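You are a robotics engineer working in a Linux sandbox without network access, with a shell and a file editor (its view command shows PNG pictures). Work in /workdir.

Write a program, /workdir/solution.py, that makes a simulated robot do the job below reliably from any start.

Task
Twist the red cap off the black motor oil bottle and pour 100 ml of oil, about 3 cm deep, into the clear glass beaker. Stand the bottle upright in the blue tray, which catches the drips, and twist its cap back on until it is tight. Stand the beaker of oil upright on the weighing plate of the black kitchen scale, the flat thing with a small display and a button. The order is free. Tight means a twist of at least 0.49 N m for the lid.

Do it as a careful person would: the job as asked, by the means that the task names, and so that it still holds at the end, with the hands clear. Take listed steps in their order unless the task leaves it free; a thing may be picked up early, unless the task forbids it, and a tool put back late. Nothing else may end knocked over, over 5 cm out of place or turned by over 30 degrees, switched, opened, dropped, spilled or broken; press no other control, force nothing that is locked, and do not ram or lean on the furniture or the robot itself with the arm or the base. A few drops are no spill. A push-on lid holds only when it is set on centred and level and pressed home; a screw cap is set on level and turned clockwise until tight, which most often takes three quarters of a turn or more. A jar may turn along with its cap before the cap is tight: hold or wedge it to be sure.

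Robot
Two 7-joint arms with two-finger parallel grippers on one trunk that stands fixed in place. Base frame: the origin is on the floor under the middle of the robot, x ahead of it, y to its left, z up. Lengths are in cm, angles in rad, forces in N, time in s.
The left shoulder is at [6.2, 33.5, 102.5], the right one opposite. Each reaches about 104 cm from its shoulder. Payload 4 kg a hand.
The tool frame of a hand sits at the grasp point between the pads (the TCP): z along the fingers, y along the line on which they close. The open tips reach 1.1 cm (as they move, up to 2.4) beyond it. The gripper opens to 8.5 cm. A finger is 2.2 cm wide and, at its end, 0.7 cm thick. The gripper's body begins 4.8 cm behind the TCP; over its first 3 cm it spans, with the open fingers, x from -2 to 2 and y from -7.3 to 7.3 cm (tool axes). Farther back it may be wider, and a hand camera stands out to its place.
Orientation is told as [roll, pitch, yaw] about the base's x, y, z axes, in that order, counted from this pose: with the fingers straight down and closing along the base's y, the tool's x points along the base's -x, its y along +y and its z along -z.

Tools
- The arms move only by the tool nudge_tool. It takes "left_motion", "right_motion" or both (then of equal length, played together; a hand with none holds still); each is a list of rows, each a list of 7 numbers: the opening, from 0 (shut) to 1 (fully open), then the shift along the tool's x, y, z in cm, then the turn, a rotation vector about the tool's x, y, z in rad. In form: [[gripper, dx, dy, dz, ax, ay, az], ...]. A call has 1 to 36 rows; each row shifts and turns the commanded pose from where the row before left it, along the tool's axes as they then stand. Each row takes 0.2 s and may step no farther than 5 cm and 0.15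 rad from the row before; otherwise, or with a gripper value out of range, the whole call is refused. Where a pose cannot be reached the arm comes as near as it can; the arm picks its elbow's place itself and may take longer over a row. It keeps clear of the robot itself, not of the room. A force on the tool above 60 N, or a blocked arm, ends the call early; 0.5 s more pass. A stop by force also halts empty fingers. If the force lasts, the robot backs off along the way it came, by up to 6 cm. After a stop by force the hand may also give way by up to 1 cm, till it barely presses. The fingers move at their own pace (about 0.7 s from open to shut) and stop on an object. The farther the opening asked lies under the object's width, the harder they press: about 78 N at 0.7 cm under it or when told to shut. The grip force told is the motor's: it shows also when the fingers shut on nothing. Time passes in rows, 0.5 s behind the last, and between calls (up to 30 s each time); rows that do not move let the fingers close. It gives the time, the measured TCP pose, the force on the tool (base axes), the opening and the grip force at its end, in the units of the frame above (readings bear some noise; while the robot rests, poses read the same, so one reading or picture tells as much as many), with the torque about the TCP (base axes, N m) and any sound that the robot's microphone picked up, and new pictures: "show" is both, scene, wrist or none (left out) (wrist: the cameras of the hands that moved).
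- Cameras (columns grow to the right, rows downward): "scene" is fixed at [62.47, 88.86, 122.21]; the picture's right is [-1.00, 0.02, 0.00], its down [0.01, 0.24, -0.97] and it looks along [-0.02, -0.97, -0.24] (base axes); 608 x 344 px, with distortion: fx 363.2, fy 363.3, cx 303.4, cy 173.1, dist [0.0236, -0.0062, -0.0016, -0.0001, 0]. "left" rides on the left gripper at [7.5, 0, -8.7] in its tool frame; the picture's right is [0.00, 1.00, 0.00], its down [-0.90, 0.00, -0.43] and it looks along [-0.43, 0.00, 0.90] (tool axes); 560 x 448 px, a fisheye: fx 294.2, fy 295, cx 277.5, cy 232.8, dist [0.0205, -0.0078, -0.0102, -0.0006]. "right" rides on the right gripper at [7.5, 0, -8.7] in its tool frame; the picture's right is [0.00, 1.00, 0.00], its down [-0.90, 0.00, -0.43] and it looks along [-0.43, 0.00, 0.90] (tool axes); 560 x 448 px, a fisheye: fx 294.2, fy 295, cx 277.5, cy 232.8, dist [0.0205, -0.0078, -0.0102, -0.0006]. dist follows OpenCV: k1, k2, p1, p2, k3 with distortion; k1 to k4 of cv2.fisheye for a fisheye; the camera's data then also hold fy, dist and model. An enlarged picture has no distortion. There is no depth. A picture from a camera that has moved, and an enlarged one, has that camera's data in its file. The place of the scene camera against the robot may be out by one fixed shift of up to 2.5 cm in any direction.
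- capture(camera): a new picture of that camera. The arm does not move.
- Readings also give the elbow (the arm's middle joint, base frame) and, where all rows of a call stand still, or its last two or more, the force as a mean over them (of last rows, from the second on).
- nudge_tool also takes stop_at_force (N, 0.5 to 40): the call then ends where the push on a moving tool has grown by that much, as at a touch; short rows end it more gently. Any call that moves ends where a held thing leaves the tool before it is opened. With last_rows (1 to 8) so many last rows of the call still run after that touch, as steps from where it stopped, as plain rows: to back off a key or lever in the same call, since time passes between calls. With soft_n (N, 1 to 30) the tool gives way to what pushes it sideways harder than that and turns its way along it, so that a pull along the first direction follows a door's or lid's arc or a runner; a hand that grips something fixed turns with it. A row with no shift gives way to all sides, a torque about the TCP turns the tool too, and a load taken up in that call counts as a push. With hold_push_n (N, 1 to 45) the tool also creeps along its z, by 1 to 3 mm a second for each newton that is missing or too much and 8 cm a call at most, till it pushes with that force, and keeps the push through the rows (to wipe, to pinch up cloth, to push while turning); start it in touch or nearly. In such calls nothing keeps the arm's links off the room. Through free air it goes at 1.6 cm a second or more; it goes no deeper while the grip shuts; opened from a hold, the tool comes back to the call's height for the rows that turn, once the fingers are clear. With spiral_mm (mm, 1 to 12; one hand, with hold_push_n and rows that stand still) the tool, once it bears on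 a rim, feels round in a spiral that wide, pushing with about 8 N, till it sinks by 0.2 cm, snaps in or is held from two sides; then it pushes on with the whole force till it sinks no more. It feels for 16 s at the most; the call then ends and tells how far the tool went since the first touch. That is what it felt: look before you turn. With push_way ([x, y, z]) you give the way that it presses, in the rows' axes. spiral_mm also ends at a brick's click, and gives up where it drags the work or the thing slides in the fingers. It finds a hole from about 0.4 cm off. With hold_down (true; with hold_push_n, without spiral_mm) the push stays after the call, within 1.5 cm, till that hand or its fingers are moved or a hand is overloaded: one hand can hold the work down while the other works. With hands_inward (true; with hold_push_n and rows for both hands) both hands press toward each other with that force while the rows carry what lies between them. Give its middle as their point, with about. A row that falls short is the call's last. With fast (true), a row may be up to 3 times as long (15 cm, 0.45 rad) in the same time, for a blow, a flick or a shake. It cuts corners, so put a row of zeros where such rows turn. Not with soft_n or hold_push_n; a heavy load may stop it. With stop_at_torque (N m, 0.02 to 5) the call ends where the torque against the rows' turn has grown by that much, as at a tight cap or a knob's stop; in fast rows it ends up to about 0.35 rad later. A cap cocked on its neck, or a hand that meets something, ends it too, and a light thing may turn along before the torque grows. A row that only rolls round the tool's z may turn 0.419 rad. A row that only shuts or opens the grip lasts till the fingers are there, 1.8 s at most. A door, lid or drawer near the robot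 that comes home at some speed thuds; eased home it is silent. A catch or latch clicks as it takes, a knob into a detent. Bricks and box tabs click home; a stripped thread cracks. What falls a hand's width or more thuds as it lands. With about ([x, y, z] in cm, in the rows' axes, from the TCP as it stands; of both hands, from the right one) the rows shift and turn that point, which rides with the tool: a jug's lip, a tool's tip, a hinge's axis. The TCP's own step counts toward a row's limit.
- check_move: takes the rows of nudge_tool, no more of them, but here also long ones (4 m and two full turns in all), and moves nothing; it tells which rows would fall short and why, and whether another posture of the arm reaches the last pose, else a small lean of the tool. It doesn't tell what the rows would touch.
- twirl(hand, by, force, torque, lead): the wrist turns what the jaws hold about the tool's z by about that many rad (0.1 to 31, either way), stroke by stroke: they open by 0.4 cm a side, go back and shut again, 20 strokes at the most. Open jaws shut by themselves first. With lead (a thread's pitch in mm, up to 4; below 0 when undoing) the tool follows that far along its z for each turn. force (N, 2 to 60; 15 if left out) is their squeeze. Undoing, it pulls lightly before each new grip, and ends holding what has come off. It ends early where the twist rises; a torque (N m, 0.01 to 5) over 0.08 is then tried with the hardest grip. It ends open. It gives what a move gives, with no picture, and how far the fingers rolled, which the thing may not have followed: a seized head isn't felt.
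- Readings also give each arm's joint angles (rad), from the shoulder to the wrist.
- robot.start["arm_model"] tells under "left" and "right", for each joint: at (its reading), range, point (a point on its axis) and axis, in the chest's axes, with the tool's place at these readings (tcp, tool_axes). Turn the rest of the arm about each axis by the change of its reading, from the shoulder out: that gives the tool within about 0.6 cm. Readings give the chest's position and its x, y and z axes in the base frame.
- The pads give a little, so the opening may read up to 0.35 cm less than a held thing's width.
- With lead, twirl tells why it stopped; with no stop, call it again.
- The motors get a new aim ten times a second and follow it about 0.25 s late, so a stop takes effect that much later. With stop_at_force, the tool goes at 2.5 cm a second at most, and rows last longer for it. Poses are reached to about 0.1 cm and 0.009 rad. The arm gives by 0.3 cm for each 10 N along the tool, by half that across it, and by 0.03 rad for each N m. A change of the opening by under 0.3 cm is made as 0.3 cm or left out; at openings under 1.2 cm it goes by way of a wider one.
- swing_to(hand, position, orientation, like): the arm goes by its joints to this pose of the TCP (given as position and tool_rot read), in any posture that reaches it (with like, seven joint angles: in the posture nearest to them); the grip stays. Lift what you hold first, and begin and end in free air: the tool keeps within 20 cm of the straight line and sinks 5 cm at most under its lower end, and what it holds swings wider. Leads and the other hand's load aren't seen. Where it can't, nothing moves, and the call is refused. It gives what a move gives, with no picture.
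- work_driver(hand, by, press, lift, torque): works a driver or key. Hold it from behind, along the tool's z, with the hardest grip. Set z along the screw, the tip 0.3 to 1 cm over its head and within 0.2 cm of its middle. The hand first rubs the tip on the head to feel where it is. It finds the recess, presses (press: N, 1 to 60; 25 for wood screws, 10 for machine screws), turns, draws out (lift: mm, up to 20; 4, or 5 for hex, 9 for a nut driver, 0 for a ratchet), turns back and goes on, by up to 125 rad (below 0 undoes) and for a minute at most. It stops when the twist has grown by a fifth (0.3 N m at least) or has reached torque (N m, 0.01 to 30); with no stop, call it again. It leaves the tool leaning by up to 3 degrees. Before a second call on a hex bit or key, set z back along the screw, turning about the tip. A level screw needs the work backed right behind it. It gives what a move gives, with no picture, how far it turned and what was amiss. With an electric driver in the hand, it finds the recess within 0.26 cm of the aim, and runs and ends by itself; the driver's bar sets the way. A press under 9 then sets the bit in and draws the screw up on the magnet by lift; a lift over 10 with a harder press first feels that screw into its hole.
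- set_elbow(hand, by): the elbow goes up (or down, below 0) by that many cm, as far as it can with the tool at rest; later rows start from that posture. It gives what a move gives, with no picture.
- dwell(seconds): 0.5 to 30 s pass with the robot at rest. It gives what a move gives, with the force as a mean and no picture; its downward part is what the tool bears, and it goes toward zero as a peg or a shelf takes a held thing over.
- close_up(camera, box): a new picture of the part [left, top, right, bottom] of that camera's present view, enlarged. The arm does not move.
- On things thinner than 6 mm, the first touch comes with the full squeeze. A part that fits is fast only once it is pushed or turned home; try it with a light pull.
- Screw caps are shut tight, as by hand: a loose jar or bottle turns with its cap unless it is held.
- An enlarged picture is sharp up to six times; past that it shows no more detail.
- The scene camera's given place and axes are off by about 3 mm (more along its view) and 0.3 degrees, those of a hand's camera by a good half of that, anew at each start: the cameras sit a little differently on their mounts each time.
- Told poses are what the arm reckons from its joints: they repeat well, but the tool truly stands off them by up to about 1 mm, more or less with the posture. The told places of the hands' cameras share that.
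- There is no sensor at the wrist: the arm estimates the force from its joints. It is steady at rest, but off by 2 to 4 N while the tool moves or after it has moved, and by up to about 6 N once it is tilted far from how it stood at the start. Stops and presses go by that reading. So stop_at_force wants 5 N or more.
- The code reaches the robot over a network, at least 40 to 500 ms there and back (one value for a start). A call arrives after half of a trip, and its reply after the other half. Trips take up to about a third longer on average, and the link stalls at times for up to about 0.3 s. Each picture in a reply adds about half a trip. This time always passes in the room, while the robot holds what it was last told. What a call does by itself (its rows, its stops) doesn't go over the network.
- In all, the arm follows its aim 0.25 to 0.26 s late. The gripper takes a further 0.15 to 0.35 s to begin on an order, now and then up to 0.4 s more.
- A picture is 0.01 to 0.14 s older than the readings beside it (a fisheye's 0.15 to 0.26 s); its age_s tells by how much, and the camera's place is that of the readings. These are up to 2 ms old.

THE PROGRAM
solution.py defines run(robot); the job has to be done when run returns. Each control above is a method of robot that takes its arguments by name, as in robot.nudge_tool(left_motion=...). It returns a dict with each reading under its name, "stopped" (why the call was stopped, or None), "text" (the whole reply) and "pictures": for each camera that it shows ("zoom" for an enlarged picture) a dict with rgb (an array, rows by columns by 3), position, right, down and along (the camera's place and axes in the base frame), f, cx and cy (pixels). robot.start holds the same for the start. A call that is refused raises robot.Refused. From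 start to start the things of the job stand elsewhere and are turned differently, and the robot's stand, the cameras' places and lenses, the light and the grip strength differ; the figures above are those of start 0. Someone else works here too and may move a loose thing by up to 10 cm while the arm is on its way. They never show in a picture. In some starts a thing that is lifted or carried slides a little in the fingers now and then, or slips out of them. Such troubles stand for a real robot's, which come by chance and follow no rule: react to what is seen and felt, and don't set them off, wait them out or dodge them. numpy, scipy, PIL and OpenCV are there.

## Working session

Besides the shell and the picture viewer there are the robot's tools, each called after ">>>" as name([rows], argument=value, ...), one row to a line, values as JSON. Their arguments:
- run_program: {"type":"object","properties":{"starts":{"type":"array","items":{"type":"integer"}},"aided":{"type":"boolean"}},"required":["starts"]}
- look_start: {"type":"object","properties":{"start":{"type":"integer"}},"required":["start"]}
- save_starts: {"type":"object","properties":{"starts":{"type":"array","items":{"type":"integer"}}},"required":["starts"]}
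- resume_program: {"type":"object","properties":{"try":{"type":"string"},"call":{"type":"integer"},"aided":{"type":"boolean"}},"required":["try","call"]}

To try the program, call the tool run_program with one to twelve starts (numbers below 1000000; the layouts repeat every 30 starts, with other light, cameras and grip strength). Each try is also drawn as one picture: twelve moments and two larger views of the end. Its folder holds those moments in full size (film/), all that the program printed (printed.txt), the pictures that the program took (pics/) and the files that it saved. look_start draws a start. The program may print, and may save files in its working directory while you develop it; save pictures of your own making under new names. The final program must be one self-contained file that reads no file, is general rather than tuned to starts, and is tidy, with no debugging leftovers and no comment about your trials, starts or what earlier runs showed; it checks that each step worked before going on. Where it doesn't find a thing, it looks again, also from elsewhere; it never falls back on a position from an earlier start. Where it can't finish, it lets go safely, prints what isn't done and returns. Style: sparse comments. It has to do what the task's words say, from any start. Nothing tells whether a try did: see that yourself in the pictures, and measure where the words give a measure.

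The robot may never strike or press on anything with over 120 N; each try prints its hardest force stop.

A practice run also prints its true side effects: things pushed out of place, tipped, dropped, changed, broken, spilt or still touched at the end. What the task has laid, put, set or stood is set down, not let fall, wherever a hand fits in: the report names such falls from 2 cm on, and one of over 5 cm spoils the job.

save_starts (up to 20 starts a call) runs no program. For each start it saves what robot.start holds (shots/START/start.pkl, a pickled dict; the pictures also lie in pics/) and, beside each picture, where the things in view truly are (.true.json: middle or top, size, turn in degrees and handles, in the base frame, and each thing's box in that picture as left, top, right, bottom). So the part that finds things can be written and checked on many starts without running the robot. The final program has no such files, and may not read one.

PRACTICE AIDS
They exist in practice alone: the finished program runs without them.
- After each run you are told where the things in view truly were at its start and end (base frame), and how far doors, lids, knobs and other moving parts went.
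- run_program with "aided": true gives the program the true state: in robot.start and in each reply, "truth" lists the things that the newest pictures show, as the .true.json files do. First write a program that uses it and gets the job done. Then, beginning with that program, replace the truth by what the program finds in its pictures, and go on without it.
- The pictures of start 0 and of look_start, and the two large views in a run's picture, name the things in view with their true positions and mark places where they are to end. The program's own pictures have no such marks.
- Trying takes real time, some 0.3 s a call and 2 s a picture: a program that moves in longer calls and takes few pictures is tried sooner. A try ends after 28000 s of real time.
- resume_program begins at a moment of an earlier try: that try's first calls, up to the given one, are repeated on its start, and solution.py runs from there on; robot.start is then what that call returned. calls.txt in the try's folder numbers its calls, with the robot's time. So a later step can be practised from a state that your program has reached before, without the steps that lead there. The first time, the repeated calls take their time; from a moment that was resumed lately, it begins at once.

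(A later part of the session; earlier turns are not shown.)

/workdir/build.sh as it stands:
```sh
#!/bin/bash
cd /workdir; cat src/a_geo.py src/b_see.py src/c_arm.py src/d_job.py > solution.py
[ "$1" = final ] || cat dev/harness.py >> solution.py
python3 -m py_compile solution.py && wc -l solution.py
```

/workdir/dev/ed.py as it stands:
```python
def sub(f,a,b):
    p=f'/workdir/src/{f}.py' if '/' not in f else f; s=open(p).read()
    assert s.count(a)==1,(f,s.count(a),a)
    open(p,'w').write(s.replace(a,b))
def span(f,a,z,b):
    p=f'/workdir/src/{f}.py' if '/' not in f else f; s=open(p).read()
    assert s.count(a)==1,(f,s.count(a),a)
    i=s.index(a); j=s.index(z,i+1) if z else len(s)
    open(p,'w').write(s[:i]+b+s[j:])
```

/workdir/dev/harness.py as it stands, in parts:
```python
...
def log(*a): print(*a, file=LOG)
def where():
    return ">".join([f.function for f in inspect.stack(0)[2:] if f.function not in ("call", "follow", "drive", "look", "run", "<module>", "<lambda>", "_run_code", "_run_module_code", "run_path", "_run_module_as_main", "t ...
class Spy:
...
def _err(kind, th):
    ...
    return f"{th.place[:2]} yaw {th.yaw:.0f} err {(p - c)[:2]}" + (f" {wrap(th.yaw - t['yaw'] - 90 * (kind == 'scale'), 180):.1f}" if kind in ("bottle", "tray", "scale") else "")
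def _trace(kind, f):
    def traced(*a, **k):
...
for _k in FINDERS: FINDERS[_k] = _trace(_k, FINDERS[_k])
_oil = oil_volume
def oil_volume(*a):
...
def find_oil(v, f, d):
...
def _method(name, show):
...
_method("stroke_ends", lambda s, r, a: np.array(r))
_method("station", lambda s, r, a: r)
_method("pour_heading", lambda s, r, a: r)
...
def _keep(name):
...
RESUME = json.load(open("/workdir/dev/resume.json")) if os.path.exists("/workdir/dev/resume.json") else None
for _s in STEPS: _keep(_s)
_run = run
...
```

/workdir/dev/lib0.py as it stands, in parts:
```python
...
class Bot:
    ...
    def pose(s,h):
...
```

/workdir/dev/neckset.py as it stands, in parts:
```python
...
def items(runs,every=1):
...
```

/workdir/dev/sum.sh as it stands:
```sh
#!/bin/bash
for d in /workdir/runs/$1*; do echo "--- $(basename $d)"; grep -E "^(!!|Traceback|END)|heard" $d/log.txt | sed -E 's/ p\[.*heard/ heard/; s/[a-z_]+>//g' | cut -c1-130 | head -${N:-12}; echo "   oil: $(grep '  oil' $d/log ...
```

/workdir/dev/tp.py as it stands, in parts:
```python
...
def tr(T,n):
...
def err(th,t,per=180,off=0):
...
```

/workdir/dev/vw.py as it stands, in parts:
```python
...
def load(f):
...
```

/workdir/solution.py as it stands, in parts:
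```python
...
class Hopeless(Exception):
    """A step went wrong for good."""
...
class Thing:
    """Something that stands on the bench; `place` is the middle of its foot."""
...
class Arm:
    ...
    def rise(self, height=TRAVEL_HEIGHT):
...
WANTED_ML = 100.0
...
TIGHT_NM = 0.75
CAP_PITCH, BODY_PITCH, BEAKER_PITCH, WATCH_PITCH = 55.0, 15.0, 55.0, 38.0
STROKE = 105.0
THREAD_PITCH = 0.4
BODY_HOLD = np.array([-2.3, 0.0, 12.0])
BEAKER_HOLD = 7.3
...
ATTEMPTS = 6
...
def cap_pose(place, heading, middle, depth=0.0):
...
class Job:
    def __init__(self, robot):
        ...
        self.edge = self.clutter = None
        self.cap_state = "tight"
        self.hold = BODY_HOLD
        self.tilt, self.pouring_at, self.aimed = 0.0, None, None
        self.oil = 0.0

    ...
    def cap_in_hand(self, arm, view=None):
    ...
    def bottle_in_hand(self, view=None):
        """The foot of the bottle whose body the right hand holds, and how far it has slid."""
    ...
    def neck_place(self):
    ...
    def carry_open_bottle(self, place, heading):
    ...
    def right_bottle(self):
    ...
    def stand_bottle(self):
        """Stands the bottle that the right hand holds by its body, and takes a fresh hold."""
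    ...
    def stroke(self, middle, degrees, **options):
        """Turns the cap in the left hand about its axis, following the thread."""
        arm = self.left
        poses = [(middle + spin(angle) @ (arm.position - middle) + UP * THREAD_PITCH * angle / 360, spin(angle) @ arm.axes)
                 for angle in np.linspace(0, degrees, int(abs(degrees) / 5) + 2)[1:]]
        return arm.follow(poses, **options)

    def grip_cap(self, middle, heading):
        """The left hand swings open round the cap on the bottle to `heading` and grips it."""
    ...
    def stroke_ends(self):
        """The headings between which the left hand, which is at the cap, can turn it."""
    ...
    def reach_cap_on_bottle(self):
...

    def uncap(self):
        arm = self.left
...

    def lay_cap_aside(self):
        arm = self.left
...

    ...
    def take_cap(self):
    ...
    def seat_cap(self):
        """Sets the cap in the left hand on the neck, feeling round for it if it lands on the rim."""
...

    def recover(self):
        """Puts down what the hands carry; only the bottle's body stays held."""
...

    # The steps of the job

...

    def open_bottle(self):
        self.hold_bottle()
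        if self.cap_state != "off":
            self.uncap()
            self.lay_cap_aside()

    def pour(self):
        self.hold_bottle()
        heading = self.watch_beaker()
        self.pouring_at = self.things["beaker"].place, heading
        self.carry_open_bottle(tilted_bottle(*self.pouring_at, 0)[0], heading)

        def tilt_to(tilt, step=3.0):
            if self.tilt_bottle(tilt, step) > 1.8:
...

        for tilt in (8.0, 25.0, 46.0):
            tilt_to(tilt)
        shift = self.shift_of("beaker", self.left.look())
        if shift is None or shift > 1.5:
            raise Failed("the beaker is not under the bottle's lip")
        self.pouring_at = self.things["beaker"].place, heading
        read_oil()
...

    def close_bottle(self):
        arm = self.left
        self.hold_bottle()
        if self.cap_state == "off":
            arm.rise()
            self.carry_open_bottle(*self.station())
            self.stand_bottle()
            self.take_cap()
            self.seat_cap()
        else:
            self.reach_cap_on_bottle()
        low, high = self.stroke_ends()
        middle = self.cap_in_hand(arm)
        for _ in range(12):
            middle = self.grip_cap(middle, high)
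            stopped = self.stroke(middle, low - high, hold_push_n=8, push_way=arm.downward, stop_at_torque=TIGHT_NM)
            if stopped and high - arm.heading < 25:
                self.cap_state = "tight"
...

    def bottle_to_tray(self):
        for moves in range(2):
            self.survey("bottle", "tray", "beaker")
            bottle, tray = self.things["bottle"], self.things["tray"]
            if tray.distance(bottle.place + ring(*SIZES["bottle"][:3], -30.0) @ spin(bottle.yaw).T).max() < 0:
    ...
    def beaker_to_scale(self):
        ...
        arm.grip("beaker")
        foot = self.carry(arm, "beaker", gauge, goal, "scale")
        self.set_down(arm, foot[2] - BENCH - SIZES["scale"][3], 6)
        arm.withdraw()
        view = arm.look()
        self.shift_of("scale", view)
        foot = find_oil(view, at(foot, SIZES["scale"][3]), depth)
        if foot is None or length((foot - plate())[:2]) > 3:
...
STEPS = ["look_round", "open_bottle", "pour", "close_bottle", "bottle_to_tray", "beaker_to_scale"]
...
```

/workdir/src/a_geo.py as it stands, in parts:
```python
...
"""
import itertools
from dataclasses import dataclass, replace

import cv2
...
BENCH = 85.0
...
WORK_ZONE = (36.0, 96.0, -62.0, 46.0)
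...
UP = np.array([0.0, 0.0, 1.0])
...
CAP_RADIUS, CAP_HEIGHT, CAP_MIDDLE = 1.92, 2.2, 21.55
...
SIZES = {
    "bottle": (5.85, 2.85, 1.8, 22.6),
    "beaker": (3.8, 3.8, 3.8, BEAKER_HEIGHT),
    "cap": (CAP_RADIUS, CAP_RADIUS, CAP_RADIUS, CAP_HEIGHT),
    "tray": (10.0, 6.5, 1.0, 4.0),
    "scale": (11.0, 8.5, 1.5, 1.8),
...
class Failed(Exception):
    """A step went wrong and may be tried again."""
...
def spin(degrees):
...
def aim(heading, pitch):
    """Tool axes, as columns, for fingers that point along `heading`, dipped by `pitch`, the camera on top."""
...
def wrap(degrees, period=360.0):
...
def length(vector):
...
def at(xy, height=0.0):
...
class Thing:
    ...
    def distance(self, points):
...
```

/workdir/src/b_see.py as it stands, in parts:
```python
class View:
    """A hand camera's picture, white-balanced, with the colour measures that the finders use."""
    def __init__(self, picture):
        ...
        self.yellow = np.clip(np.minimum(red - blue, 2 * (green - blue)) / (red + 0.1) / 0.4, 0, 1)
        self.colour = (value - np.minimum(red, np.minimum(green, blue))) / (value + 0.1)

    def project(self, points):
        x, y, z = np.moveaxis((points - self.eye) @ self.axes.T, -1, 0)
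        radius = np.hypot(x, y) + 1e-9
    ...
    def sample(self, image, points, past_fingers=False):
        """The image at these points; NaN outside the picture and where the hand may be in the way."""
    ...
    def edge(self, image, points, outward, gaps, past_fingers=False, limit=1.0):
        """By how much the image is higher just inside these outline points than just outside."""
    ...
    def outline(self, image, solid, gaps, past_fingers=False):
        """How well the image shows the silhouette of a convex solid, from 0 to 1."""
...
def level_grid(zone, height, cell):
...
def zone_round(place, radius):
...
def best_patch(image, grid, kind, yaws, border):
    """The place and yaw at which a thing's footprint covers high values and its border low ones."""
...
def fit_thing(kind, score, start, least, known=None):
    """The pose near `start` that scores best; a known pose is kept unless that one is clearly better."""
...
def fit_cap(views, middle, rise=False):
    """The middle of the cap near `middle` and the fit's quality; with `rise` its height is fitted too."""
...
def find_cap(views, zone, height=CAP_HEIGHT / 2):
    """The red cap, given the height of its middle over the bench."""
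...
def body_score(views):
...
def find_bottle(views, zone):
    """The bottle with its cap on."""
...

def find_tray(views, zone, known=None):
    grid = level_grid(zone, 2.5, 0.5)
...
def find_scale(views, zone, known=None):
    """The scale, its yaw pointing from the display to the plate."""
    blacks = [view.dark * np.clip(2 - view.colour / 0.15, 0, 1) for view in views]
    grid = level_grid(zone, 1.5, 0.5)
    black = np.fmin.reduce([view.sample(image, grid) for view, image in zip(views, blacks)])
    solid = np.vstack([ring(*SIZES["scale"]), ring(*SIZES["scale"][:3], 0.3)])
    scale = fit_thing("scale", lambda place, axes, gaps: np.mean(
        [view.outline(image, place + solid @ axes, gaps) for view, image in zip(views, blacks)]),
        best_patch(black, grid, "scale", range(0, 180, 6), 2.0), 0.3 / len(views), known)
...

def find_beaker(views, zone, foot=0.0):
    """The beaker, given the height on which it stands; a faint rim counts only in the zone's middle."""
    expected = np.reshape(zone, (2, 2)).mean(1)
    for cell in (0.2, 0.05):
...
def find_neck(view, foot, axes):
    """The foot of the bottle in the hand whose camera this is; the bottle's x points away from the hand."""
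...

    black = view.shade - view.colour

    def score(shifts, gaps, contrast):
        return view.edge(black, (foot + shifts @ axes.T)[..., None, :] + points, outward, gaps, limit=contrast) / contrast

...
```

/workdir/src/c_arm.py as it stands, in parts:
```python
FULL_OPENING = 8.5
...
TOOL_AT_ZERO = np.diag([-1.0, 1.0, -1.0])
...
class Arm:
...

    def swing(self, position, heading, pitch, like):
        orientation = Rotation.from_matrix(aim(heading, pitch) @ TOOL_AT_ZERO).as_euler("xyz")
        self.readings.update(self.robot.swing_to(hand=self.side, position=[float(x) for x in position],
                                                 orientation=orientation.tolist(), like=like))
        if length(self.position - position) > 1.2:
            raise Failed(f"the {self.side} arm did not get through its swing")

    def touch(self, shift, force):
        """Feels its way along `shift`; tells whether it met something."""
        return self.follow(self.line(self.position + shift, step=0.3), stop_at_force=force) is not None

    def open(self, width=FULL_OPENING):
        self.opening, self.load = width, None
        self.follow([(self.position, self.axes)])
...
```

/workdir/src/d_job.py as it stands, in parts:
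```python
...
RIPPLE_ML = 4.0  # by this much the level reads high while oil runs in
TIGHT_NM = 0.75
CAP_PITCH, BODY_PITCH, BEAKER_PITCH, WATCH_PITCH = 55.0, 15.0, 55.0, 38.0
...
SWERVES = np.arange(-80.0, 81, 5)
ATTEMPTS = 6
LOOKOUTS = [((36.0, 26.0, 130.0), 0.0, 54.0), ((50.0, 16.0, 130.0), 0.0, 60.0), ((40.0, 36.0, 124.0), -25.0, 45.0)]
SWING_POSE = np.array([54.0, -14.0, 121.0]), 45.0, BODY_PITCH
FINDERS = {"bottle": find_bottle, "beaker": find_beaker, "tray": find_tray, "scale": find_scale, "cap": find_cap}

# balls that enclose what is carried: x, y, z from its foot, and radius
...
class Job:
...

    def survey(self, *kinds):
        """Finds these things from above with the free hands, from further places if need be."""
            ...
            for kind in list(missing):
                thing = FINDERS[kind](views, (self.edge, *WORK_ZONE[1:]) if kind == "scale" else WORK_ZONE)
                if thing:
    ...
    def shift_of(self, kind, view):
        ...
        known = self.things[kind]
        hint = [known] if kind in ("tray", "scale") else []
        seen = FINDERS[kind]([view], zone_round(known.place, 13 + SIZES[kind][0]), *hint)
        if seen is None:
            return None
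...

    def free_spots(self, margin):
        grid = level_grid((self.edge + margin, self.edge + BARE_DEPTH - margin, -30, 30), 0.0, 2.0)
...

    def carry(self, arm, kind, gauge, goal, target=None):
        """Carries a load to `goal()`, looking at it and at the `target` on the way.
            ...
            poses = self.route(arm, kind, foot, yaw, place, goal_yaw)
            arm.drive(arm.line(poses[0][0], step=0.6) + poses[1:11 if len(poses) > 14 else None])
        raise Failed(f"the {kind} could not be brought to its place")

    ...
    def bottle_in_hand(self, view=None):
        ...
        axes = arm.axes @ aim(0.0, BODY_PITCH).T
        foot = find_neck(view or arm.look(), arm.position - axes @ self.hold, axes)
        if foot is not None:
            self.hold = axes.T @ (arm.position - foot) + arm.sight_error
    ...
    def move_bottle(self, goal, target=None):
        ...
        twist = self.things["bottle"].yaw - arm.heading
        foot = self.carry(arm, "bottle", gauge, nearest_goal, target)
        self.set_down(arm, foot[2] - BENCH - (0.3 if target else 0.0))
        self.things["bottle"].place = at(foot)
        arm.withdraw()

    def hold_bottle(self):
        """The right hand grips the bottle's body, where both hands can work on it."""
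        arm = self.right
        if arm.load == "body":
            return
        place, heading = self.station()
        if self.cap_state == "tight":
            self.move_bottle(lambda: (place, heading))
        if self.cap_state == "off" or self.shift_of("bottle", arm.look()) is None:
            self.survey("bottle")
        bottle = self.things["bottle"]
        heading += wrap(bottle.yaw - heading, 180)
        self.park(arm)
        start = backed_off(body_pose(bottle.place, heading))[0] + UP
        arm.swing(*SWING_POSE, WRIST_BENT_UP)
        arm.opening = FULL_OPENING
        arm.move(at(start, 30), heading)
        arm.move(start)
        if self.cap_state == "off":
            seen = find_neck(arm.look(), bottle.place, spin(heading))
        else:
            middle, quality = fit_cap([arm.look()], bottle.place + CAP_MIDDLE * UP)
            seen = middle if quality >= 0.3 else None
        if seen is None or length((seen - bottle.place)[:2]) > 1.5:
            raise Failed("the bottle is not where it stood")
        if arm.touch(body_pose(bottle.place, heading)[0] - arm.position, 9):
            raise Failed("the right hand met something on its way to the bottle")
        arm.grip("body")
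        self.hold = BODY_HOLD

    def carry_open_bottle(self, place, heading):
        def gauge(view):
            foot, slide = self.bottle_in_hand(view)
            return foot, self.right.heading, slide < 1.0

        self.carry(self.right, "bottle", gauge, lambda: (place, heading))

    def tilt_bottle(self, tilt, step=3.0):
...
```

```bash
cd /workdir && python3 - <<'E'
import sys; sys.path.insert(0,'dev')
from ed import *
span('c_arm','    def swing(self','    def touch(','''    def swing(self, position, heading, pitch, like):
        """Changes the arm's posture on the way to a pose in free air."""
        orientation = Rotation.from_matrix(aim(heading, pitch) @ TOOL_AT_ZERO).as_euler("xyz").tolist()
        for detour in ((0, 0, 0), (0, 0, 3), (-4, 0, 0), (4, 0, 2), (0, -5, 0), (0, 5, 2)):
            with suppress(self.robot.Refused):
                self.readings.update(self.robot.swing_to(
                    hand=self.side, position=(position + detour).tolist(), orientation=orientation, like=like))
                if length(self.position - position) > 1:
                    self.move(position, heading, pitch)
                return
        raise Failed(f"the {self.side} arm could not change its posture")

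''')
sub('a_geo','import itertools\n','import itertools\nfrom contextlib import suppress\n')
sub('b_see','def find_tray(','''def find_open_bottle(views, zone):
    """The bottle without its cap, as an upright black column."""
    grid = level_grid(zone, 0.0, 0.5)
    columns = [view.sample(view.black, grid + height * UP) for view in views for height in (15.0, 17.5, 20.0)]
    place = at(best_patch(np.min(columns, axis=0), grid, "cap", [0.0], 3.0))
    score = body_score(views)
    shifts = level_grid((-2, 2.1, -2, 2.1), -BENCH, 1.0).reshape(-1, 3)
    shift, yaw = max(itertools.product(shifts, range(0, 180, 15)),
                     key=lambda pose: score(place + pose[0], spin(pose[1]).T, (0.9,)))
    return fit_thing("bottle", score, (*(place + shift)[:2], yaw), 0.3)


def find_tray(''')
sub('b_see','''(value + 0.1)

    def project''','''(value + 0.1)
        self.black = self.dark * np.clip(2 - self.colour / 0.15, 0, 1)

    def project''')
sub('b_see','''    blacks = [view.dark * np.clip(2 - view.colour / 0.15, 0, 1) for view in views]
''','')
sub('b_see','[view.sample(image, grid) for view, image in zip(views, blacks)]','[view.sample(view.black, grid) for view in views]')
sub('b_see','[view.outline(image, place + solid @ axes, gaps) for view, image in zip(views, blacks)]','[view.outline(view.black, place + solid @ axes, gaps) for view in views]')
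sub('b_see','    black = view.shade - view.colour\n\n','    image = view.shade - view.colour\n\n')
sub('b_see','view.edge(black, (foot','view.edge(image, (foot')
sub('d_job','TIGHT_NM = 0.75','TIGHT_NM = 0.85')
sub('d_job','arm.position - axes @ self.hold, axes)\n        if foot','arm.position - axes @ (self.hold - arm.sight_error), axes)\n        if foot')
E
sed -n '/^def find_neck/,/^def find_oil/p' src/b_see.py
cat > dev/t3.py <<'E'
import sys; sys.path.insert(0,'dev')
from tp import *
from vw import load
for s in range(10):
    L,R=[pickle.load(open(f'runs/014_start{s}/{n}.pkl','rb')) for n in('sl','sr')]
    T=L['truth']+R['truth']
    V=[View(L),View(R)]
    for v in V:
        m=cv2.dilate((v.red>0.2).astype(np.uint8),np.ones((3,3)))>0; v.black[m]=1; v.dark[m]=1
    t0=time.time()
    print(s,err(find_open_bottle(V,WORK_ZONE),tr(T,'motor oil bottle')),f'{time.time()-t0:.1f}s',[err(find_open_bottle([v],zone_round(tr(T,'motor oil bottle')['centre'],18)),tr(T,'motor oil bottle')) for v in V])
E
python3 dev/t3.py
```

```text
def find_neck(view, foot, axes):
    """The foot of the bottle in the hand whose camera this is; the bottle's x points away from the hand."""
    heights = np.linspace(NECK_OUTLINE[-1, 2], NECK_OUTLINE[0, 2], 25)
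    side = np.column_stack([np.interp(-heights, -NECK_OUTLINE[:, 2], column) for column in NECK_OUTLINE.T])
    top = ring(1.57, 1.57, 1.57, 20.88, 72)
    top = top[top[:, 0] > 0.6]
    points = np.vstack([side, side * (1, -1, 1), top]) @ axes.T
    outward = np.repeat([axes[:, 1], -axes[:, 1], axes[:, 2]], [len(side), len(side), len(top)], axis=0)

    image = view.shade - view.colour

    def score(shifts, gaps, contrast):
        return view.edge(image, (foot + shifts @ axes.T)[..., None, :] + points, outward, gaps, limit=contrast) / contrast

    for reach, least in (((0.5, 0.1, 0.3), 0.75), ((1.5, 0.7, 1.5), 0.7), ((3.0, 0.7, 5.1), 0.55)):
        ranges = [np.arange(-far, far + 0.01, step) for far, step in zip(reach, (0.25, 0.1, 0.15))]
        shifts = np.stack(np.meshgrid(*ranges), -1).reshape(-1, 3)
        scores = score(shifts, (0.08,), 0.4)
        if scores.max() >= least:
            return foot + axes @ climb(lambda x: score(x, (0.02, 0.04), 1.0), shifts[scores.argmax()], (0.15, 0.04, 0.06))[0]
    return None


def find_oil(view, foot, depth):
0  0.37  0.19  -0.5 q0.42 0.3s [' 0.21  0.31  -3.1 q0.54', ' 0.15  0.13   2.5 q0.47']
1 -0.17  0.26   1.9 q0.58 0.3s ['-0.14  0.24   0.8 q0.68', '-0.27  0.16   2.4 q0.48']
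2 -0.01 -0.08  -2.9 q0.48 0.3s [' 0.01  0.02  -2.7 q0.47', 'NONE q0.25']
3  0.32  0.20  -0.8 q0.52 0.3s ['NONE q0.28', ' 2.25  0.63  -1.1 q0.60']
4 NONE q0.30 0.3s [' 1.93 -3.71   3.8 q0.40', 'NONE q0.29']
5 -0.22  0.17  -0.5 q0.50 0.3s ['-0.23  0.37   3.3 q0.53', '-0.31  0.06  -2.4 q0.63']
6 -0.05 -0.13  -3.2 q0.46 0.3s ['-0.26  0.02  -3.4 q0.56', ' 5.36  1.21  -8.8 q0.33']
7 -0.24  0.47   2.3 q0.38 0.3s [' 0.19 -0.01   3.5 q0.53', '-0.20  0.67  -1.8 q0.52']
8 -0.14  0.10   0.3 q0.50 0.3s ['-0.18  0.31   1.4 q0.57', 'NONE q0.24']
9 -0.07  0.15   1.0 q0.36 0.3s ['NONE q0.25', ' 0.05  0.32  -1.4 q0.48']
```

```bash
cd /workdir && python3 - <<'E'
import sys; sys.path.insert(0,'dev')
from ed import *
sub('b_see','''def find_beaker(views, zone, foot=0.0):
    """The beaker, given the height on which it stands; a faint rim counts only in the zone's middle."""
''','''def find_beaker(views, zone, known=None):
    """The beaker, standing as high as it is known to; a faint rim counts only in the zone's middle."""
    foot = known.place[2] - BENCH if known else 0.0
''')
sub('b_see','''axis=0)

    image = view.shade''','''axis=0)
    image = view.shade''')
sub('d_job','''FINDERS = {"bottle": find_bottle, "beaker": find_beaker, "tray": find_tray, "scale": find_scale, "cap": find_cap}
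''','''FOOTINGS = {"scale": SIZES["scale"][3], "tray": 0.3}
''')
sub('d_job','ATTEMPTS = 6','ATTEMPTS = 8')
sub('d_job','''    def survey(self, *kinds):''','''    def find(self, kind, views, zone):
        if kind == "cap":
            return find_cap(views, zone)
        if kind == "bottle":
            return find_open_bottle(views, zone) if self.cap_state == "off" else find_bottle(views, zone)
        finder = {"beaker": find_beaker, "tray": find_tray, "scale": find_scale}[kind]
        return finder(views, zone, self.things.get(kind))

    def survey(self, *kinds):''')
sub('d_job','thing = FINDERS[kind](views, (self.edge','thing = self.find(kind, views, (self.edge')
sub('d_job','''        hint = [known] if kind in ("tray", "scale") else []
        seen = FINDERS[kind]([view], zone_round(known.place, 13 + SIZES[kind][0]), *hint)
''','''        seen = self.find(kind, [view], zone_round(known.place, 13 + SIZES[kind][0]))
''')
sub('d_job','''    def free_spots(self''','''    def footing(self, place):
        """The point of the scale, the tray's floor or the bench that lies under a place."""
        under = [height for kind, height in FOOTINGS.items() if self.things[kind].distance(at(place, 0.5)) < 0]
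        return at(place, max(under, default=0.0))

    def free_spots(self''')
sub('d_job','''    def carry(self, arm''','''    def put_down(self, arm):
        """Stands the closed bottle or the beaker where it is and lets go of it."""
        thing = self.things[arm.load]
        footing = self.footing(thing.place)
        self.set_down(arm, thing.place[2] - footing[2], 8 if arm.load == "bottle" else 6)
        thing.place = footing
        arm.withdraw()

    def carry(self, arm''')
sub('d_job','''< 4:
                return foot
''','''< 4:
                return
''')
sub('d_job','''            arm.drive(arm.line(poses[0][0], step=0.6) + poses[1:11 if len(poses) > 14 else None])
''','''            grip = foot - arm.position
            try:
                arm.drive(arm.line(poses[0][0], step=0.6) + poses[1:11 if len(poses) > 14 else None])
            finally:
                self.things[kind].place = arm.position + grip
''')
sub('d_job','''        foot = self.carry(arm, "bottle", gauge, nearest_goal, target)
        self.set_down(arm, foot[2] - BENCH - (0.3 if target else 0.0))
        self.things["bottle"].place = at(foot)
        arm.withdraw()
''','''        self.carry(arm, "bottle", gauge, nearest_goal, target)
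        self.put_down(arm)
''')
span('d_job','    def hold_bottle(self):','    def carry_open_bottle','''    def hold_bottle(self):
        """The right hand grips the bottle's body, where both hands can work on it."""
        arm = self.right
        if arm.load == "body":
            return
        place, heading = self.station()
        if self.cap_state == "tight":
            self.move_bottle(lambda: (place, heading))
        if self.cap_state != "tight" or self.shift_of("bottle", arm.look()) is None:
            self.survey("bottle")
        bottle = self.things["bottle"]
        heading += wrap(bottle.yaw - heading, 180)
        start = backed_off(body_pose(bottle.place, heading))[0] + UP
        self.park(arm)
        arm.swing(*SWING_POSE, WRIST_BENT_UP)
        arm.opening = FULL_OPENING
        for position in (at(start, 30), start):
            arm.move(position, heading)
            if self.cap_state != "off":
                middle, quality = fit_cap([arm.look()], bottle.place + CAP_MIDDLE * UP, rise=True)
                if quality < 0.3 or length(at(middle) - at(bottle.place)) > 2:
                    raise Failed("the bottle is not where it stood")
        if self.cap_state == "off":
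            foot = find_neck(arm.look(), bottle.place + spin(heading) @ arm.sight_error, spin(heading))
            if foot is None or length(at(foot) - bottle.place) > 2.5:
                raise Failed("the bottle is not where it stood")
        if arm.touch(body_pose(bottle.place, heading)[0] - arm.position, 9):
            raise Failed("the right hand met something on its way to the bottle")
        self.grip_body()

    def grip_body(self):
        """Shuts the right hand, which is round the standing bottle."""
        arm = self.right
        self.hold = BODY_HOLD if arm.opening == FULL_OPENING and not self.hold[2] else self.hold
        arm.grip("body")

''')
E
grep -n "grip_body" src/d_job.py; sed -n '/def stand_bottle/,/def stroke(/p' src/d_job.py
```

```text
366:        self.grip_body()
368:    def grip_body(self):
    def stand_bottle(self):
        """Stands the bottle that the right hand holds by its body, and takes a fresh hold."""
        arm = self.right
        self.right_bottle()
        self.set_down(arm, self.bottle_in_hand()[0][2] - BENCH)
        arm.open()
        if self.cap_state == "off":
            foot, slide = self.bottle_in_hand()
            if slide == np.inf:
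                raise Failed("the bottle is not between the right fingers")
            arm.move(body_pose(at(foot), arm.heading)[0], pitch=BODY_PITCH, step=1.0)
            self.things["bottle"] = Thing("bottle", at(foot), arm.heading)
            self.hold = BODY_HOLD
        arm.grip("body")

    def stroke(self, middle, degrees, **options):
```

```bash
cd /workdir && python3 - <<'E'
import sys; sys.path.insert(0,'dev')
from ed import *
span('d_job','    def grip_body(self):','    def carry_open_bottle','''    def grip_body(self):
        """Shuts the right hand, which is round the standing bottle."""
        arm = self.right
        if self.cap_state == "off":
            foot, slide = self.bottle_in_hand()
            if slide == np.inf:
                raise Failed("the bottle is not between the right fingers")
            arm.move(body_pose(at(foot), arm.heading)[0], pitch=BODY_PITCH, step=1.0)
            self.things["bottle"] = Thing("bottle", at(foot), arm.heading)
        self.hold = BODY_HOLD
        arm.grip("body")

''')
sub('d_job','''            raise Failed("the right hand met something on its way to the bottle")
''','''            raise Failed("the right hand met something on its way to the bottle")
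        self.hold = BODY_HOLD
''')
span('d_job','    def stand_bottle(self):','    def stroke(self','''    def stand_bottle(self):
        """Stands the open bottle that the right hand holds, and takes a fresh hold."""
        self.right_bottle()
        self.set_down(self.right, self.bottle_in_hand()[0][2] - BENCH)
        self.right.open()
        self.grip_body()

''')
span('d_job','    def uncap(self):','    def lay_cap_aside','''    def calibrate(self, low, high):
        """Seen from both ends of the stroke, the left camera's error turns with the hand and the cap stays put."""
        arm = self.left
        middle, sights = self.cap_in_hand(arm), []
        for heading in (high, low):
            arm.move(cap_pose(at(middle), heading, CAP_MIDDLE)[0], heading)
            sights += [self.cap_in_hand(arm), spin(arm.heading)]
        first, first_axes, second, second_axes = sights
        level = np.linalg.solve((first_axes - second_axes)[:2, :2], (first - second)[:2])
        arm.sight_error = arm.sight_error + (*level, (first + second)[2] / 2 - BENCH - CAP_MIDDLE)

    def unscrew(self, low, high):
        """Turns the cap till it can be lifted off; returns where it sat."""
        arm = self.left
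        middle = self.cap_in_hand(arm)
        self.cap_state = "loose"
        while self.screwed > -400:
            middle = self.grip_cap(middle, low)
            if self.stroke(middle, high - low):
                raise Failed("the cap does not turn")
            self.screwed -= high - low
            if self.screwed <= 0:
                seated = arm.position
                if not arm.touch(3 * UP, 12):
                    self.cap_state, self.screwed = "off", 0.0
                    return middle
                arm.move(seated)
        raise Hopeless("the cap does not come off")

    def screw_on(self):
        """Turns the cap on till two strokes in a row end at the torque; takes it off if it runs wrong."""
        arm = self.left
        low, high = self.stroke_ends()
        middle, stops = self.cap_in_hand(arm), 0
        while stops < 2 and self.screwed < 2.5 * THREAD_TURN:
            middle = self.grip_cap(middle, high)
            stopped = self.stroke(middle, low - high, hold_push_n=8, push_way=arm.downward, stop_at_torque=TIGHT_NM)
            self.screwed += high - arm.heading
            stops = 0 if not stopped else stops + 1 if high - arm.heading < 25 else 1
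        if stops < 2 or self.screwed < THREAD_TURN / 2:
            self.screwed = min(self.screwed, THREAD_TURN)
            self.unscrew(low, high)
            raise Failed("the cap did not run true on the thread")
        self.cap_state = "tight"

''')
sub('d_job','THREAD_PITCH = 0.4\n','THREAD_PITCH, THREAD_TURN = 0.4, 280.0\n')
sub('d_job','''        self.cap_state = "tight"
        self.hold = BODY_HOLD
''','''        self.cap_state, self.screwed = "tight", THREAD_TURN
        self.hold = BODY_HOLD
''')
span('d_job','    def recover(self):','    # The steps','''    def cap_on_neck(self):
        """Whether the right hand, which holds the bottle's body, sees the cap on it."""
        arm, view = self.right, self.right.look()
        face = level_grid((-1.5, -1.0, -1.0, 1.1), CAP_MIDDLE - BENCH, 0.5) - self.hold
        return np.nan_to_num(view.sample(view.red, arm.position + face @ spin(arm.heading).T)).mean() > 0.3

    def recover(self):
        """Puts down what the hands carry; only the bottle's body stays held."""
        left, right = self.left, self.right
        if left.load == "cap" and self.cap_state == "off":
            self.lay_cap_aside()
        elif left.load == "beaker":
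            self.put_down(left)
        else:
            left.withdraw()
        if right.load == "body":
            self.right_bottle()
            if not self.cap_on_neck():
                self.cap_state, self.screwed = "off", 0.0
                self.stand_bottle()
            elif self.cap_state == "off":
                self.cap_state = "loose"
        elif right.load:
            self.put_down(right)
        else:
            right.withdraw()
        for kind in {"bottle", "beaker"} & set(self.things) if self.clutter is not None else ():
            self.things[kind].place = self.footing(self.things[kind].place)

    def attempt(self, step):
        """Tries a step till it works; returns the last trouble if it does not."""
        troubles = Failed, Hopeless, self.robot.Refused
        for _ in range(ATTEMPTS):
            try:
                return step()
            except troubles as error:
                trouble = error
            for _ in range(3):
                with suppress(*troubles):
                    self.recover()
                    break
            if isinstance(trouble, Hopeless):
                break
        return trouble

''')
span('d_job','    def open_bottle(self):','    def pour(self)','''    def open_bottle(self):
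        self.hold_bottle()
        if self.cap_state == "off":
            return
        self.reach_cap_on_bottle()
        ends = self.stroke_ends()
        if self.cap_state == "tight":
            self.calibrate(*ends)
        middle = self.unscrew(*ends)
        self.right.sight_error += spin(-self.right.heading) @ (self.neck_place() - at(middle))
        self.lay_cap_aside()

''')
sub('d_job','''    def pour(self):
        self.hold_bottle()
''','''    def pour(self):
        if self.cap_state != "off":
            raise Hopeless("the cap is on the bottle")
        self.hold_bottle()
''')
sub('d_job','''        for tilt in (8.0, 25.0, 46.0):
            tilt_to(tilt)
        shift = self.shift_of("beaker", self.left.look())
        if shift is None or shift > 1.5:
            raise Failed("the beaker is not under the bottle's lip")
''','''        for tilt in (8.0, 25.0, 46.0):
            tilt_to(tilt)
            shift = self.shift_of("beaker", self.left.look())
            if shift is None and tilt > 40 or length(self.things["beaker"].place - self.pouring_at[0]) > 1.5:
                raise Failed("the beaker is not under the bottle's lip")
''')
span('d_job','    def close_bottle(self):','    def bottle_to_tray','''    def close_bottle(self):
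        if self.cap_state == "tight":
            return self.right.withdraw()
        self.hold_bottle()
        if self.cap_state == "off":
            self.left.rise()
            self.carry_open_bottle(*self.station())
            self.stand_bottle()
            self.take_cap()
            self.seat_cap()
        else:
            self.reach_cap_on_bottle()
        self.screw_on()
        self.left.withdraw()
        self.right.withdraw()

''')
sub('d_job','''    def bottle_to_tray(self):
''','''    def bottle_to_tray(self):
        if self.cap_state != "tight":
            raise Hopeless("its cap is not tight")
''')
sub('d_job','''        foot = self.carry(arm, "beaker", gauge, goal, "scale")
        self.set_down(arm, foot[2] - BENCH - SIZES["scale"][3], 6)
        arm.withdraw()
''','''        self.carry(arm, "beaker", gauge, goal, "scale")
        self.put_down(arm)
''')
sub('d_job','find_oil(view, at(foot, SIZES["scale"][3]), depth)','find_oil(view, self.things["beaker"].place, depth)')
sub('d_job','''        arm = self.left
        self.survey("beaker", "scale")
''','''        arm = self.left
        if self.oil < WANTED_ML / 3:
            raise Hopeless("it has not been filled")
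        self.survey("beaker", "scale")
''')
span('d_job','''        self.park(arm)


STEPS''',None,'''
    def clear_hands(self):
        for arm in (self.left, self.right):
            arm.withdraw()
        for arm in (self.left, self.right):
            self.park(arm)


def run(robot):
    job = Job(robot)
    trouble = job.attempt(job.look_round)
    if trouble:
        print(f"Nothing is done: {trouble}.")
        return
    for step, purpose in (
            (job.open_bottle, "taking the cap off"),
            (job.pour, "pouring 100 ml into the beaker"),
            (job.close_bottle, "twisting the cap on tight"),
            (job.bottle_to_tray, "standing the bottle in the tray"),
            (job.beaker_to_scale, "standing the beaker on the scale"),
            (job.clear_hands, "drawing the hands back")):
        trouble = job.attempt(step)
        if trouble:
            print(f"Not done: {purpose} ({trouble}).")
''')
H='/workdir/dev/harness.py'
span(H,'def _trace(kind, f):','_oil = oil_volume','')
sub(H,'_method("station"','_method("find", lambda s, r, a: a[0] + " " + _err(a[0], r))\n_method("cap_on_neck", lambda s, r, a: r)\n_method("screw_on", lambda s, r, a: s.screwed)\n_method("station"')
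sub(H,'for _s in STEPS: _keep(_s)','''for _s in ["look_round", "open_bottle", "pour", "close_bottle", "bottle_to_tray", "beaker_to_scale", "clear_hands"]: _keep(_s)
_rec = Job.recover
def _rec2(s):
    try: _rec(s)
    except Exception as e: log("!! RECOVER FAILED", e); raise
Job.recover = _rec2''')
sub(H,'"traced", "_drv")','"traced", "_drv", "attempt", "_rec2")')
E
./build.sh; python3 -m pyflakes solution.py 2>&1 | head; python3 -c "import ast;ast.parse(open('/workdir/solution.py').read())"
```

```text
1460 solution.py
python3.13: No module named pyflakes
```

```bash
cd /workdir && python3 - <<'E'
import sys; sys.path.insert(0,'dev')
from ed import *
sub('d_job','''            self.screwed += high - arm.heading
''','''            self.screwed += high - arm.heading
            if stopped and "torque" not in stopped:
                raise Failed("the left hand met something while it turned the cap")
''')
E
./build.sh
```

```text
1462 solution.py
```

>>> run_program(starts=[4,7,8,9,10,11], aided=true)

```text
start 4: the program ran to its end; ended at 424 s after 343 calls; force stops 0; side effects: none; picture: runs/024_start4/film.png
truly, at the start (base frame, cm): motor oil bottle middle [54.4, -14.0, 96.1], turned 92.0 degrees; lab beaker middle [70.0, 6.5, 89.7], turned 120.0 degrees; bolt tray top [54.1, -31.7, 85.2], turned 12.0 degrees; kitchen scale pan top [76.8, 26.9, 86.8], turned -90.0 degrees; lid middle [54.4, -14.0, 106.5], turned 92.0 degrees; blue bolt tray middle [54.1, -31.7, 87.0], turned 12.0 degrees
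truly, at the end (base frame, cm): motor oil bottle middle [53.8, -31.3, 96.5], turned 13.0 degrees; lab beaker middle [76.5, 27.1, 91.5], turned 137.0 degrees; kitchen scale pan top [76.8, 26.9, 86.8], turned -90.0 degrees; lid middle [53.8, -31.3, 106.9], turned -16.0 degrees
truly, parts that move: kitchen scale tare button slides from 0 (shut) to 2 (open) mm: -0 at the start, -0 to -0 on the way, -0 at the end; vice jaw slides from 0 (shut) to 80 (open) mm: 0 at the start, 0 to 0 on the way, 0 at the end; vice screw bar turns from 0 (shut) to 200 (open) degrees: 0 at the start, 0 to 0 on the way, 0 at the end

start 7: the program ran to its end; ended at 451 s after 376 calls; force stops 0; side effects: none; picture: runs/024_start7/film.png
truly, at the start (base frame, cm): motor oil bottle middle [68.9, -2.4, 96.1], turned -85.0 degrees; lab beaker middle [60.2, 12.6, 89.7], turned -16.0 degrees; bolt tray top [67.0, -32.7, 85.2], turned 49.0 degrees; kitchen scale pan top [76.5, 29.0, 86.8], turned -90.0 degrees; lid middle [68.9, -2.4, 106.5], turned -85.0 degrees
truly, at the end (base frame, cm): motor oil bottle middle [66.9, -33.0, 96.5], turned -131.0 degrees; lab beaker middle [76.0, 29.1, 91.5], turned 2.0 degrees; kitchen scale pan top [76.5, 29.0, 86.8], turned -90.0 degrees; lid middle [66.9, -33.0, 106.9], turned -129.0 degrees
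truly, parts that move: kitchen scale tare button slides from 0 (shut) to 2 (open) mm: -0 at the start, -0 to -0 on the way, -0 at the end; vice jaw slides from 0 (shut) to 80 (open) mm: 0 at the start, 0 to 0 on the way, 0 at the end; vice screw bar turns from 0 (shut) to 200 (open) degrees: 0 at the start, 0 to 0 on the way, 0 at the end

start 8: the program ran to its end; ended at 412 s after 320 calls; force stops 0; side effects: none; picture: runs/024_start8/film.png
truly, at the start (base frame, cm): motor oil bottle middle [55.1, -11.5, 96.1], turned -77.0 degrees; lab beaker middle [58.4, 18.5, 89.7], turned -92.0 degrees; bolt tray top [63.7, -32.2, 85.2], turned 87.0 degrees; kitchen scale pan top [72.0, 34.0, 86.8], turned -90.0 degrees; lid middle [55.1, -11.5, 106.5], turned -77.0 degrees; kitchen scale tare button middle [61.6, 28.5, 86.9], slid to -0.0 (shut 0.0, open 0.2)
truly, at the end (base frame, cm): motor oil bottle middle [63.1, -32.4, 96.5], turned 86.0 degrees; lab beaker middle [71.5, 34.5, 91.5], turned -72.0 degrees; kitchen scale pan top [72.0, 34.0, 86.8], turned -90.0 degrees; lid middle [63.1, -32.4, 106.9], turned 75.0 degrees
truly, parts that move: kitchen scale tare button slides from 0 (shut) to 2 (open) mm: -0 at the start, -0 to -0 on the way, -0 at the end; vice jaw slides from 0 (shut) to 80 (open) mm: 0 at the start, 0 to 0 on the way, 0 at the end; vice screw bar turns from 0 (shut) to 200 (open) degrees: 0 at the start, 0 to 0 on the way, 0 at the end

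start 9: the program ran to its end; ended at 531 s after 315 calls; force stops 0; side effects: none; picture: runs/024_start9/film.png
truly, at the start (base frame, cm): motor oil bottle middle [56.9, -2.5, 96.1], turned 92.0 degrees; lab beaker middle [65.5, 11.6, 89.7], turned -46.0 degrees; bolt tray top [60.1, -40.7, 85.2], turned 135.0 degrees; kitchen scale pan top [73.1, 29.0, 86.8], turned -90.0 degrees; lid middle [56.9, -2.5, 106.5], turned 92.0 degrees
truly, at the end (base frame, cm): motor oil bottle middle [60.1, -41.0, 96.5], turned 135.0 degrees; lab beaker middle [72.9, 29.1, 91.5], turned -30.0 degrees; kitchen scale pan top [73.1, 29.0, 86.8], turned -90.0 degrees; lid middle [60.1, -41.0, 106.9], turned 178.0 degrees
truly, parts that move: kitchen scale tare button slides from 0 (shut) to 2 (open) mm: -0 at the start, -0 to -0 on the way, -0 at the end; vice jaw slides from 0 (shut) to 80 (open) mm: 0 at the start, 0 to 0 on the way, 0 at the end; vice screw bar turns from 0 (shut) to 200 (open) degrees: 0 at the start, 0 to 0 on the way, 0 at the end

start 10: the program ran to its end; ended at 470 s after 315 calls; force stops 0; side effects: none; picture: runs/024_start10/film.png
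truly, at the start (base frame, cm): motor oil bottle middle [59.3, -15.0, 96.1], turned 114.0 degrees; lab beaker middle [61.8, 15.1, 89.7], turned 120.0 degrees; bolt tray top [48.0, -34.8, 85.2], turned 74.0 degrees; kitchen scale pan top [59.0, 34.0, 86.8], turned -90.0 degrees; lid middle [59.3, -15.0, 106.5], turned 114.0 degrees; kitchen scale tare button middle [48.6, 28.5, 86.9], slid to -0.0 (shut 0.0, open 0.2); blue bolt tray middle [48.0, -34.8, 87.0], turned 74.0 degrees
truly, at the end (base frame, cm): motor oil bottle middle [47.2, -35.4, 96.5], turned -107.0 degrees; lab beaker middle [59.4, 34.0, 91.5], turned 136.0 degrees; bolt tray top [48.0, -34.8, 85.2], turned 74.0 degrees; kitchen scale pan top [59.0, 34.0, 86.8], turned -90.0 degrees; lid middle [47.2, -35.4, 106.9], turned -114.0 degrees; kitchen scale tare button middle [48.6, 28.5, 86.9], slid to -0.0 (shut 0.0, open 0.2)
truly, parts that move: kitchen scale tare button slides from 0 (shut) to 2 (open) mm: -0 at the start, -0 to -0 on the way, -0 at the end; vice jaw slides from 0 (shut) to 80 (open) mm: 0 at the start, 0 to 0 on the way, 0 at the end; vice screw bar turns from 0 (shut) to 200 (open) degrees: 0 at the start, 0 to 0 on the way, 0 at the end

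start 11: the program ran to its end; ended at 443 s after 331 calls; force stops 0; side effects: none; picture: runs/024_start11/film.png
truly, at the start (base frame, cm): motor oil bottle middle [50.4, -5.7, 96.1], turned -96.0 degrees; lab beaker middle [48.9, 23.3, 89.7], turned -93.0 degrees; bolt tray top [62.1, -41.8, 85.2], turned 150.0 degrees; kitchen scale pan top [67.5, 29.0, 86.8], turned -90.0 degrees; lid middle [50.4, -5.7, 106.5], turned -96.0 degrees; kitchen scale tare button middle [57.1, 23.5, 86.9], slid to -0.0 (shut 0.0, open 0.2)
truly, at the end (base frame, cm): motor oil bottle middle [61.8, -41.5, 96.5], turned 150.0 degrees; lab beaker middle [67.9, 29.4, 91.5], turned -109.0 degrees; bolt tray top [62.1, -41.8, 85.2], turned 150.0 degrees; kitchen scale pan top [67.5, 29.0, 86.8], turned -90.0 degrees; lid middle [61.8, -41.5, 106.9], turned 127.0 degrees
truly, parts that move: kitchen scale tare button slides from 0 (shut) to 2 (open) mm: -0 at the start, -0 to -0 on the way, -0 at the end; vice jaw slides from 0 (shut) to 80 (open) mm: 0 at the start, 0 to 0 on the way, 0 at the end; vice screw bar turns from 0 (shut) to 200 (open) degrees: 0 at the start, 0 to 0 on the way, 0 at the end
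```

```bash
cd /workdir; dev/sum.sh 024
```

```text
--- 024_start10
END
   oil: 17 35 40 46 56 68 79 85 88 91 93 98 100 107 105 
--- 024_start11
END
   oil: 12 33 40 33 40 47 55 62 70 75 81 84 87 94 98 100 102 105 100 
--- 024_start4
END
   oil: 36 51 53 54 61 70 80 84 85 87 88 88 93 95 101 98 
--- 024_start7
END
   oil: 8 29 38 30 38 44 49 54 63 72 75 77 79 83 88 93 95 96 97 100 97 
--- 024_start8
END
   oil: 40 58 59 60 64 76 84 86 87 88 91 95 99 102 100 
--- 024_start9
END
   oil: 29 40 43 58 75 90 96 98 101 105 102 
```

```bash
cd /workdir; dev/sum.sh 024; python3 dev/disp.py 024; ls runs | tail -8
```

```text
--- 024_start10
END
   oil: 17 35 40 46 56 68 79 85 88 91 93 98 100 107 105 
--- 024_start11
END
   oil: 12 33 40 33 40 47 55 62 70 75 81 84 87 94 98 100 102 105 100 
--- 024_start4
END
   oil: 36 51 53 54 61 70 80 84 85 87 88 88 93 95 101 98 
--- 024_start7
END
   oil: 8 29 38 30 38 44 49 54 63 72 75 77 79 83 88 93 95 96 97 100 97 
--- 024_start8
END
   oil: 40 58 59 60 64 76 84 86 87 88 91 95 99 102 100 
--- 024_start9
END
   oil: 29 40 43 58 75 90 96 98 101 105 102 
023_start3
023_start4
024_start10
024_start11
024_start4
024_start7
024_start8
024_start9
```

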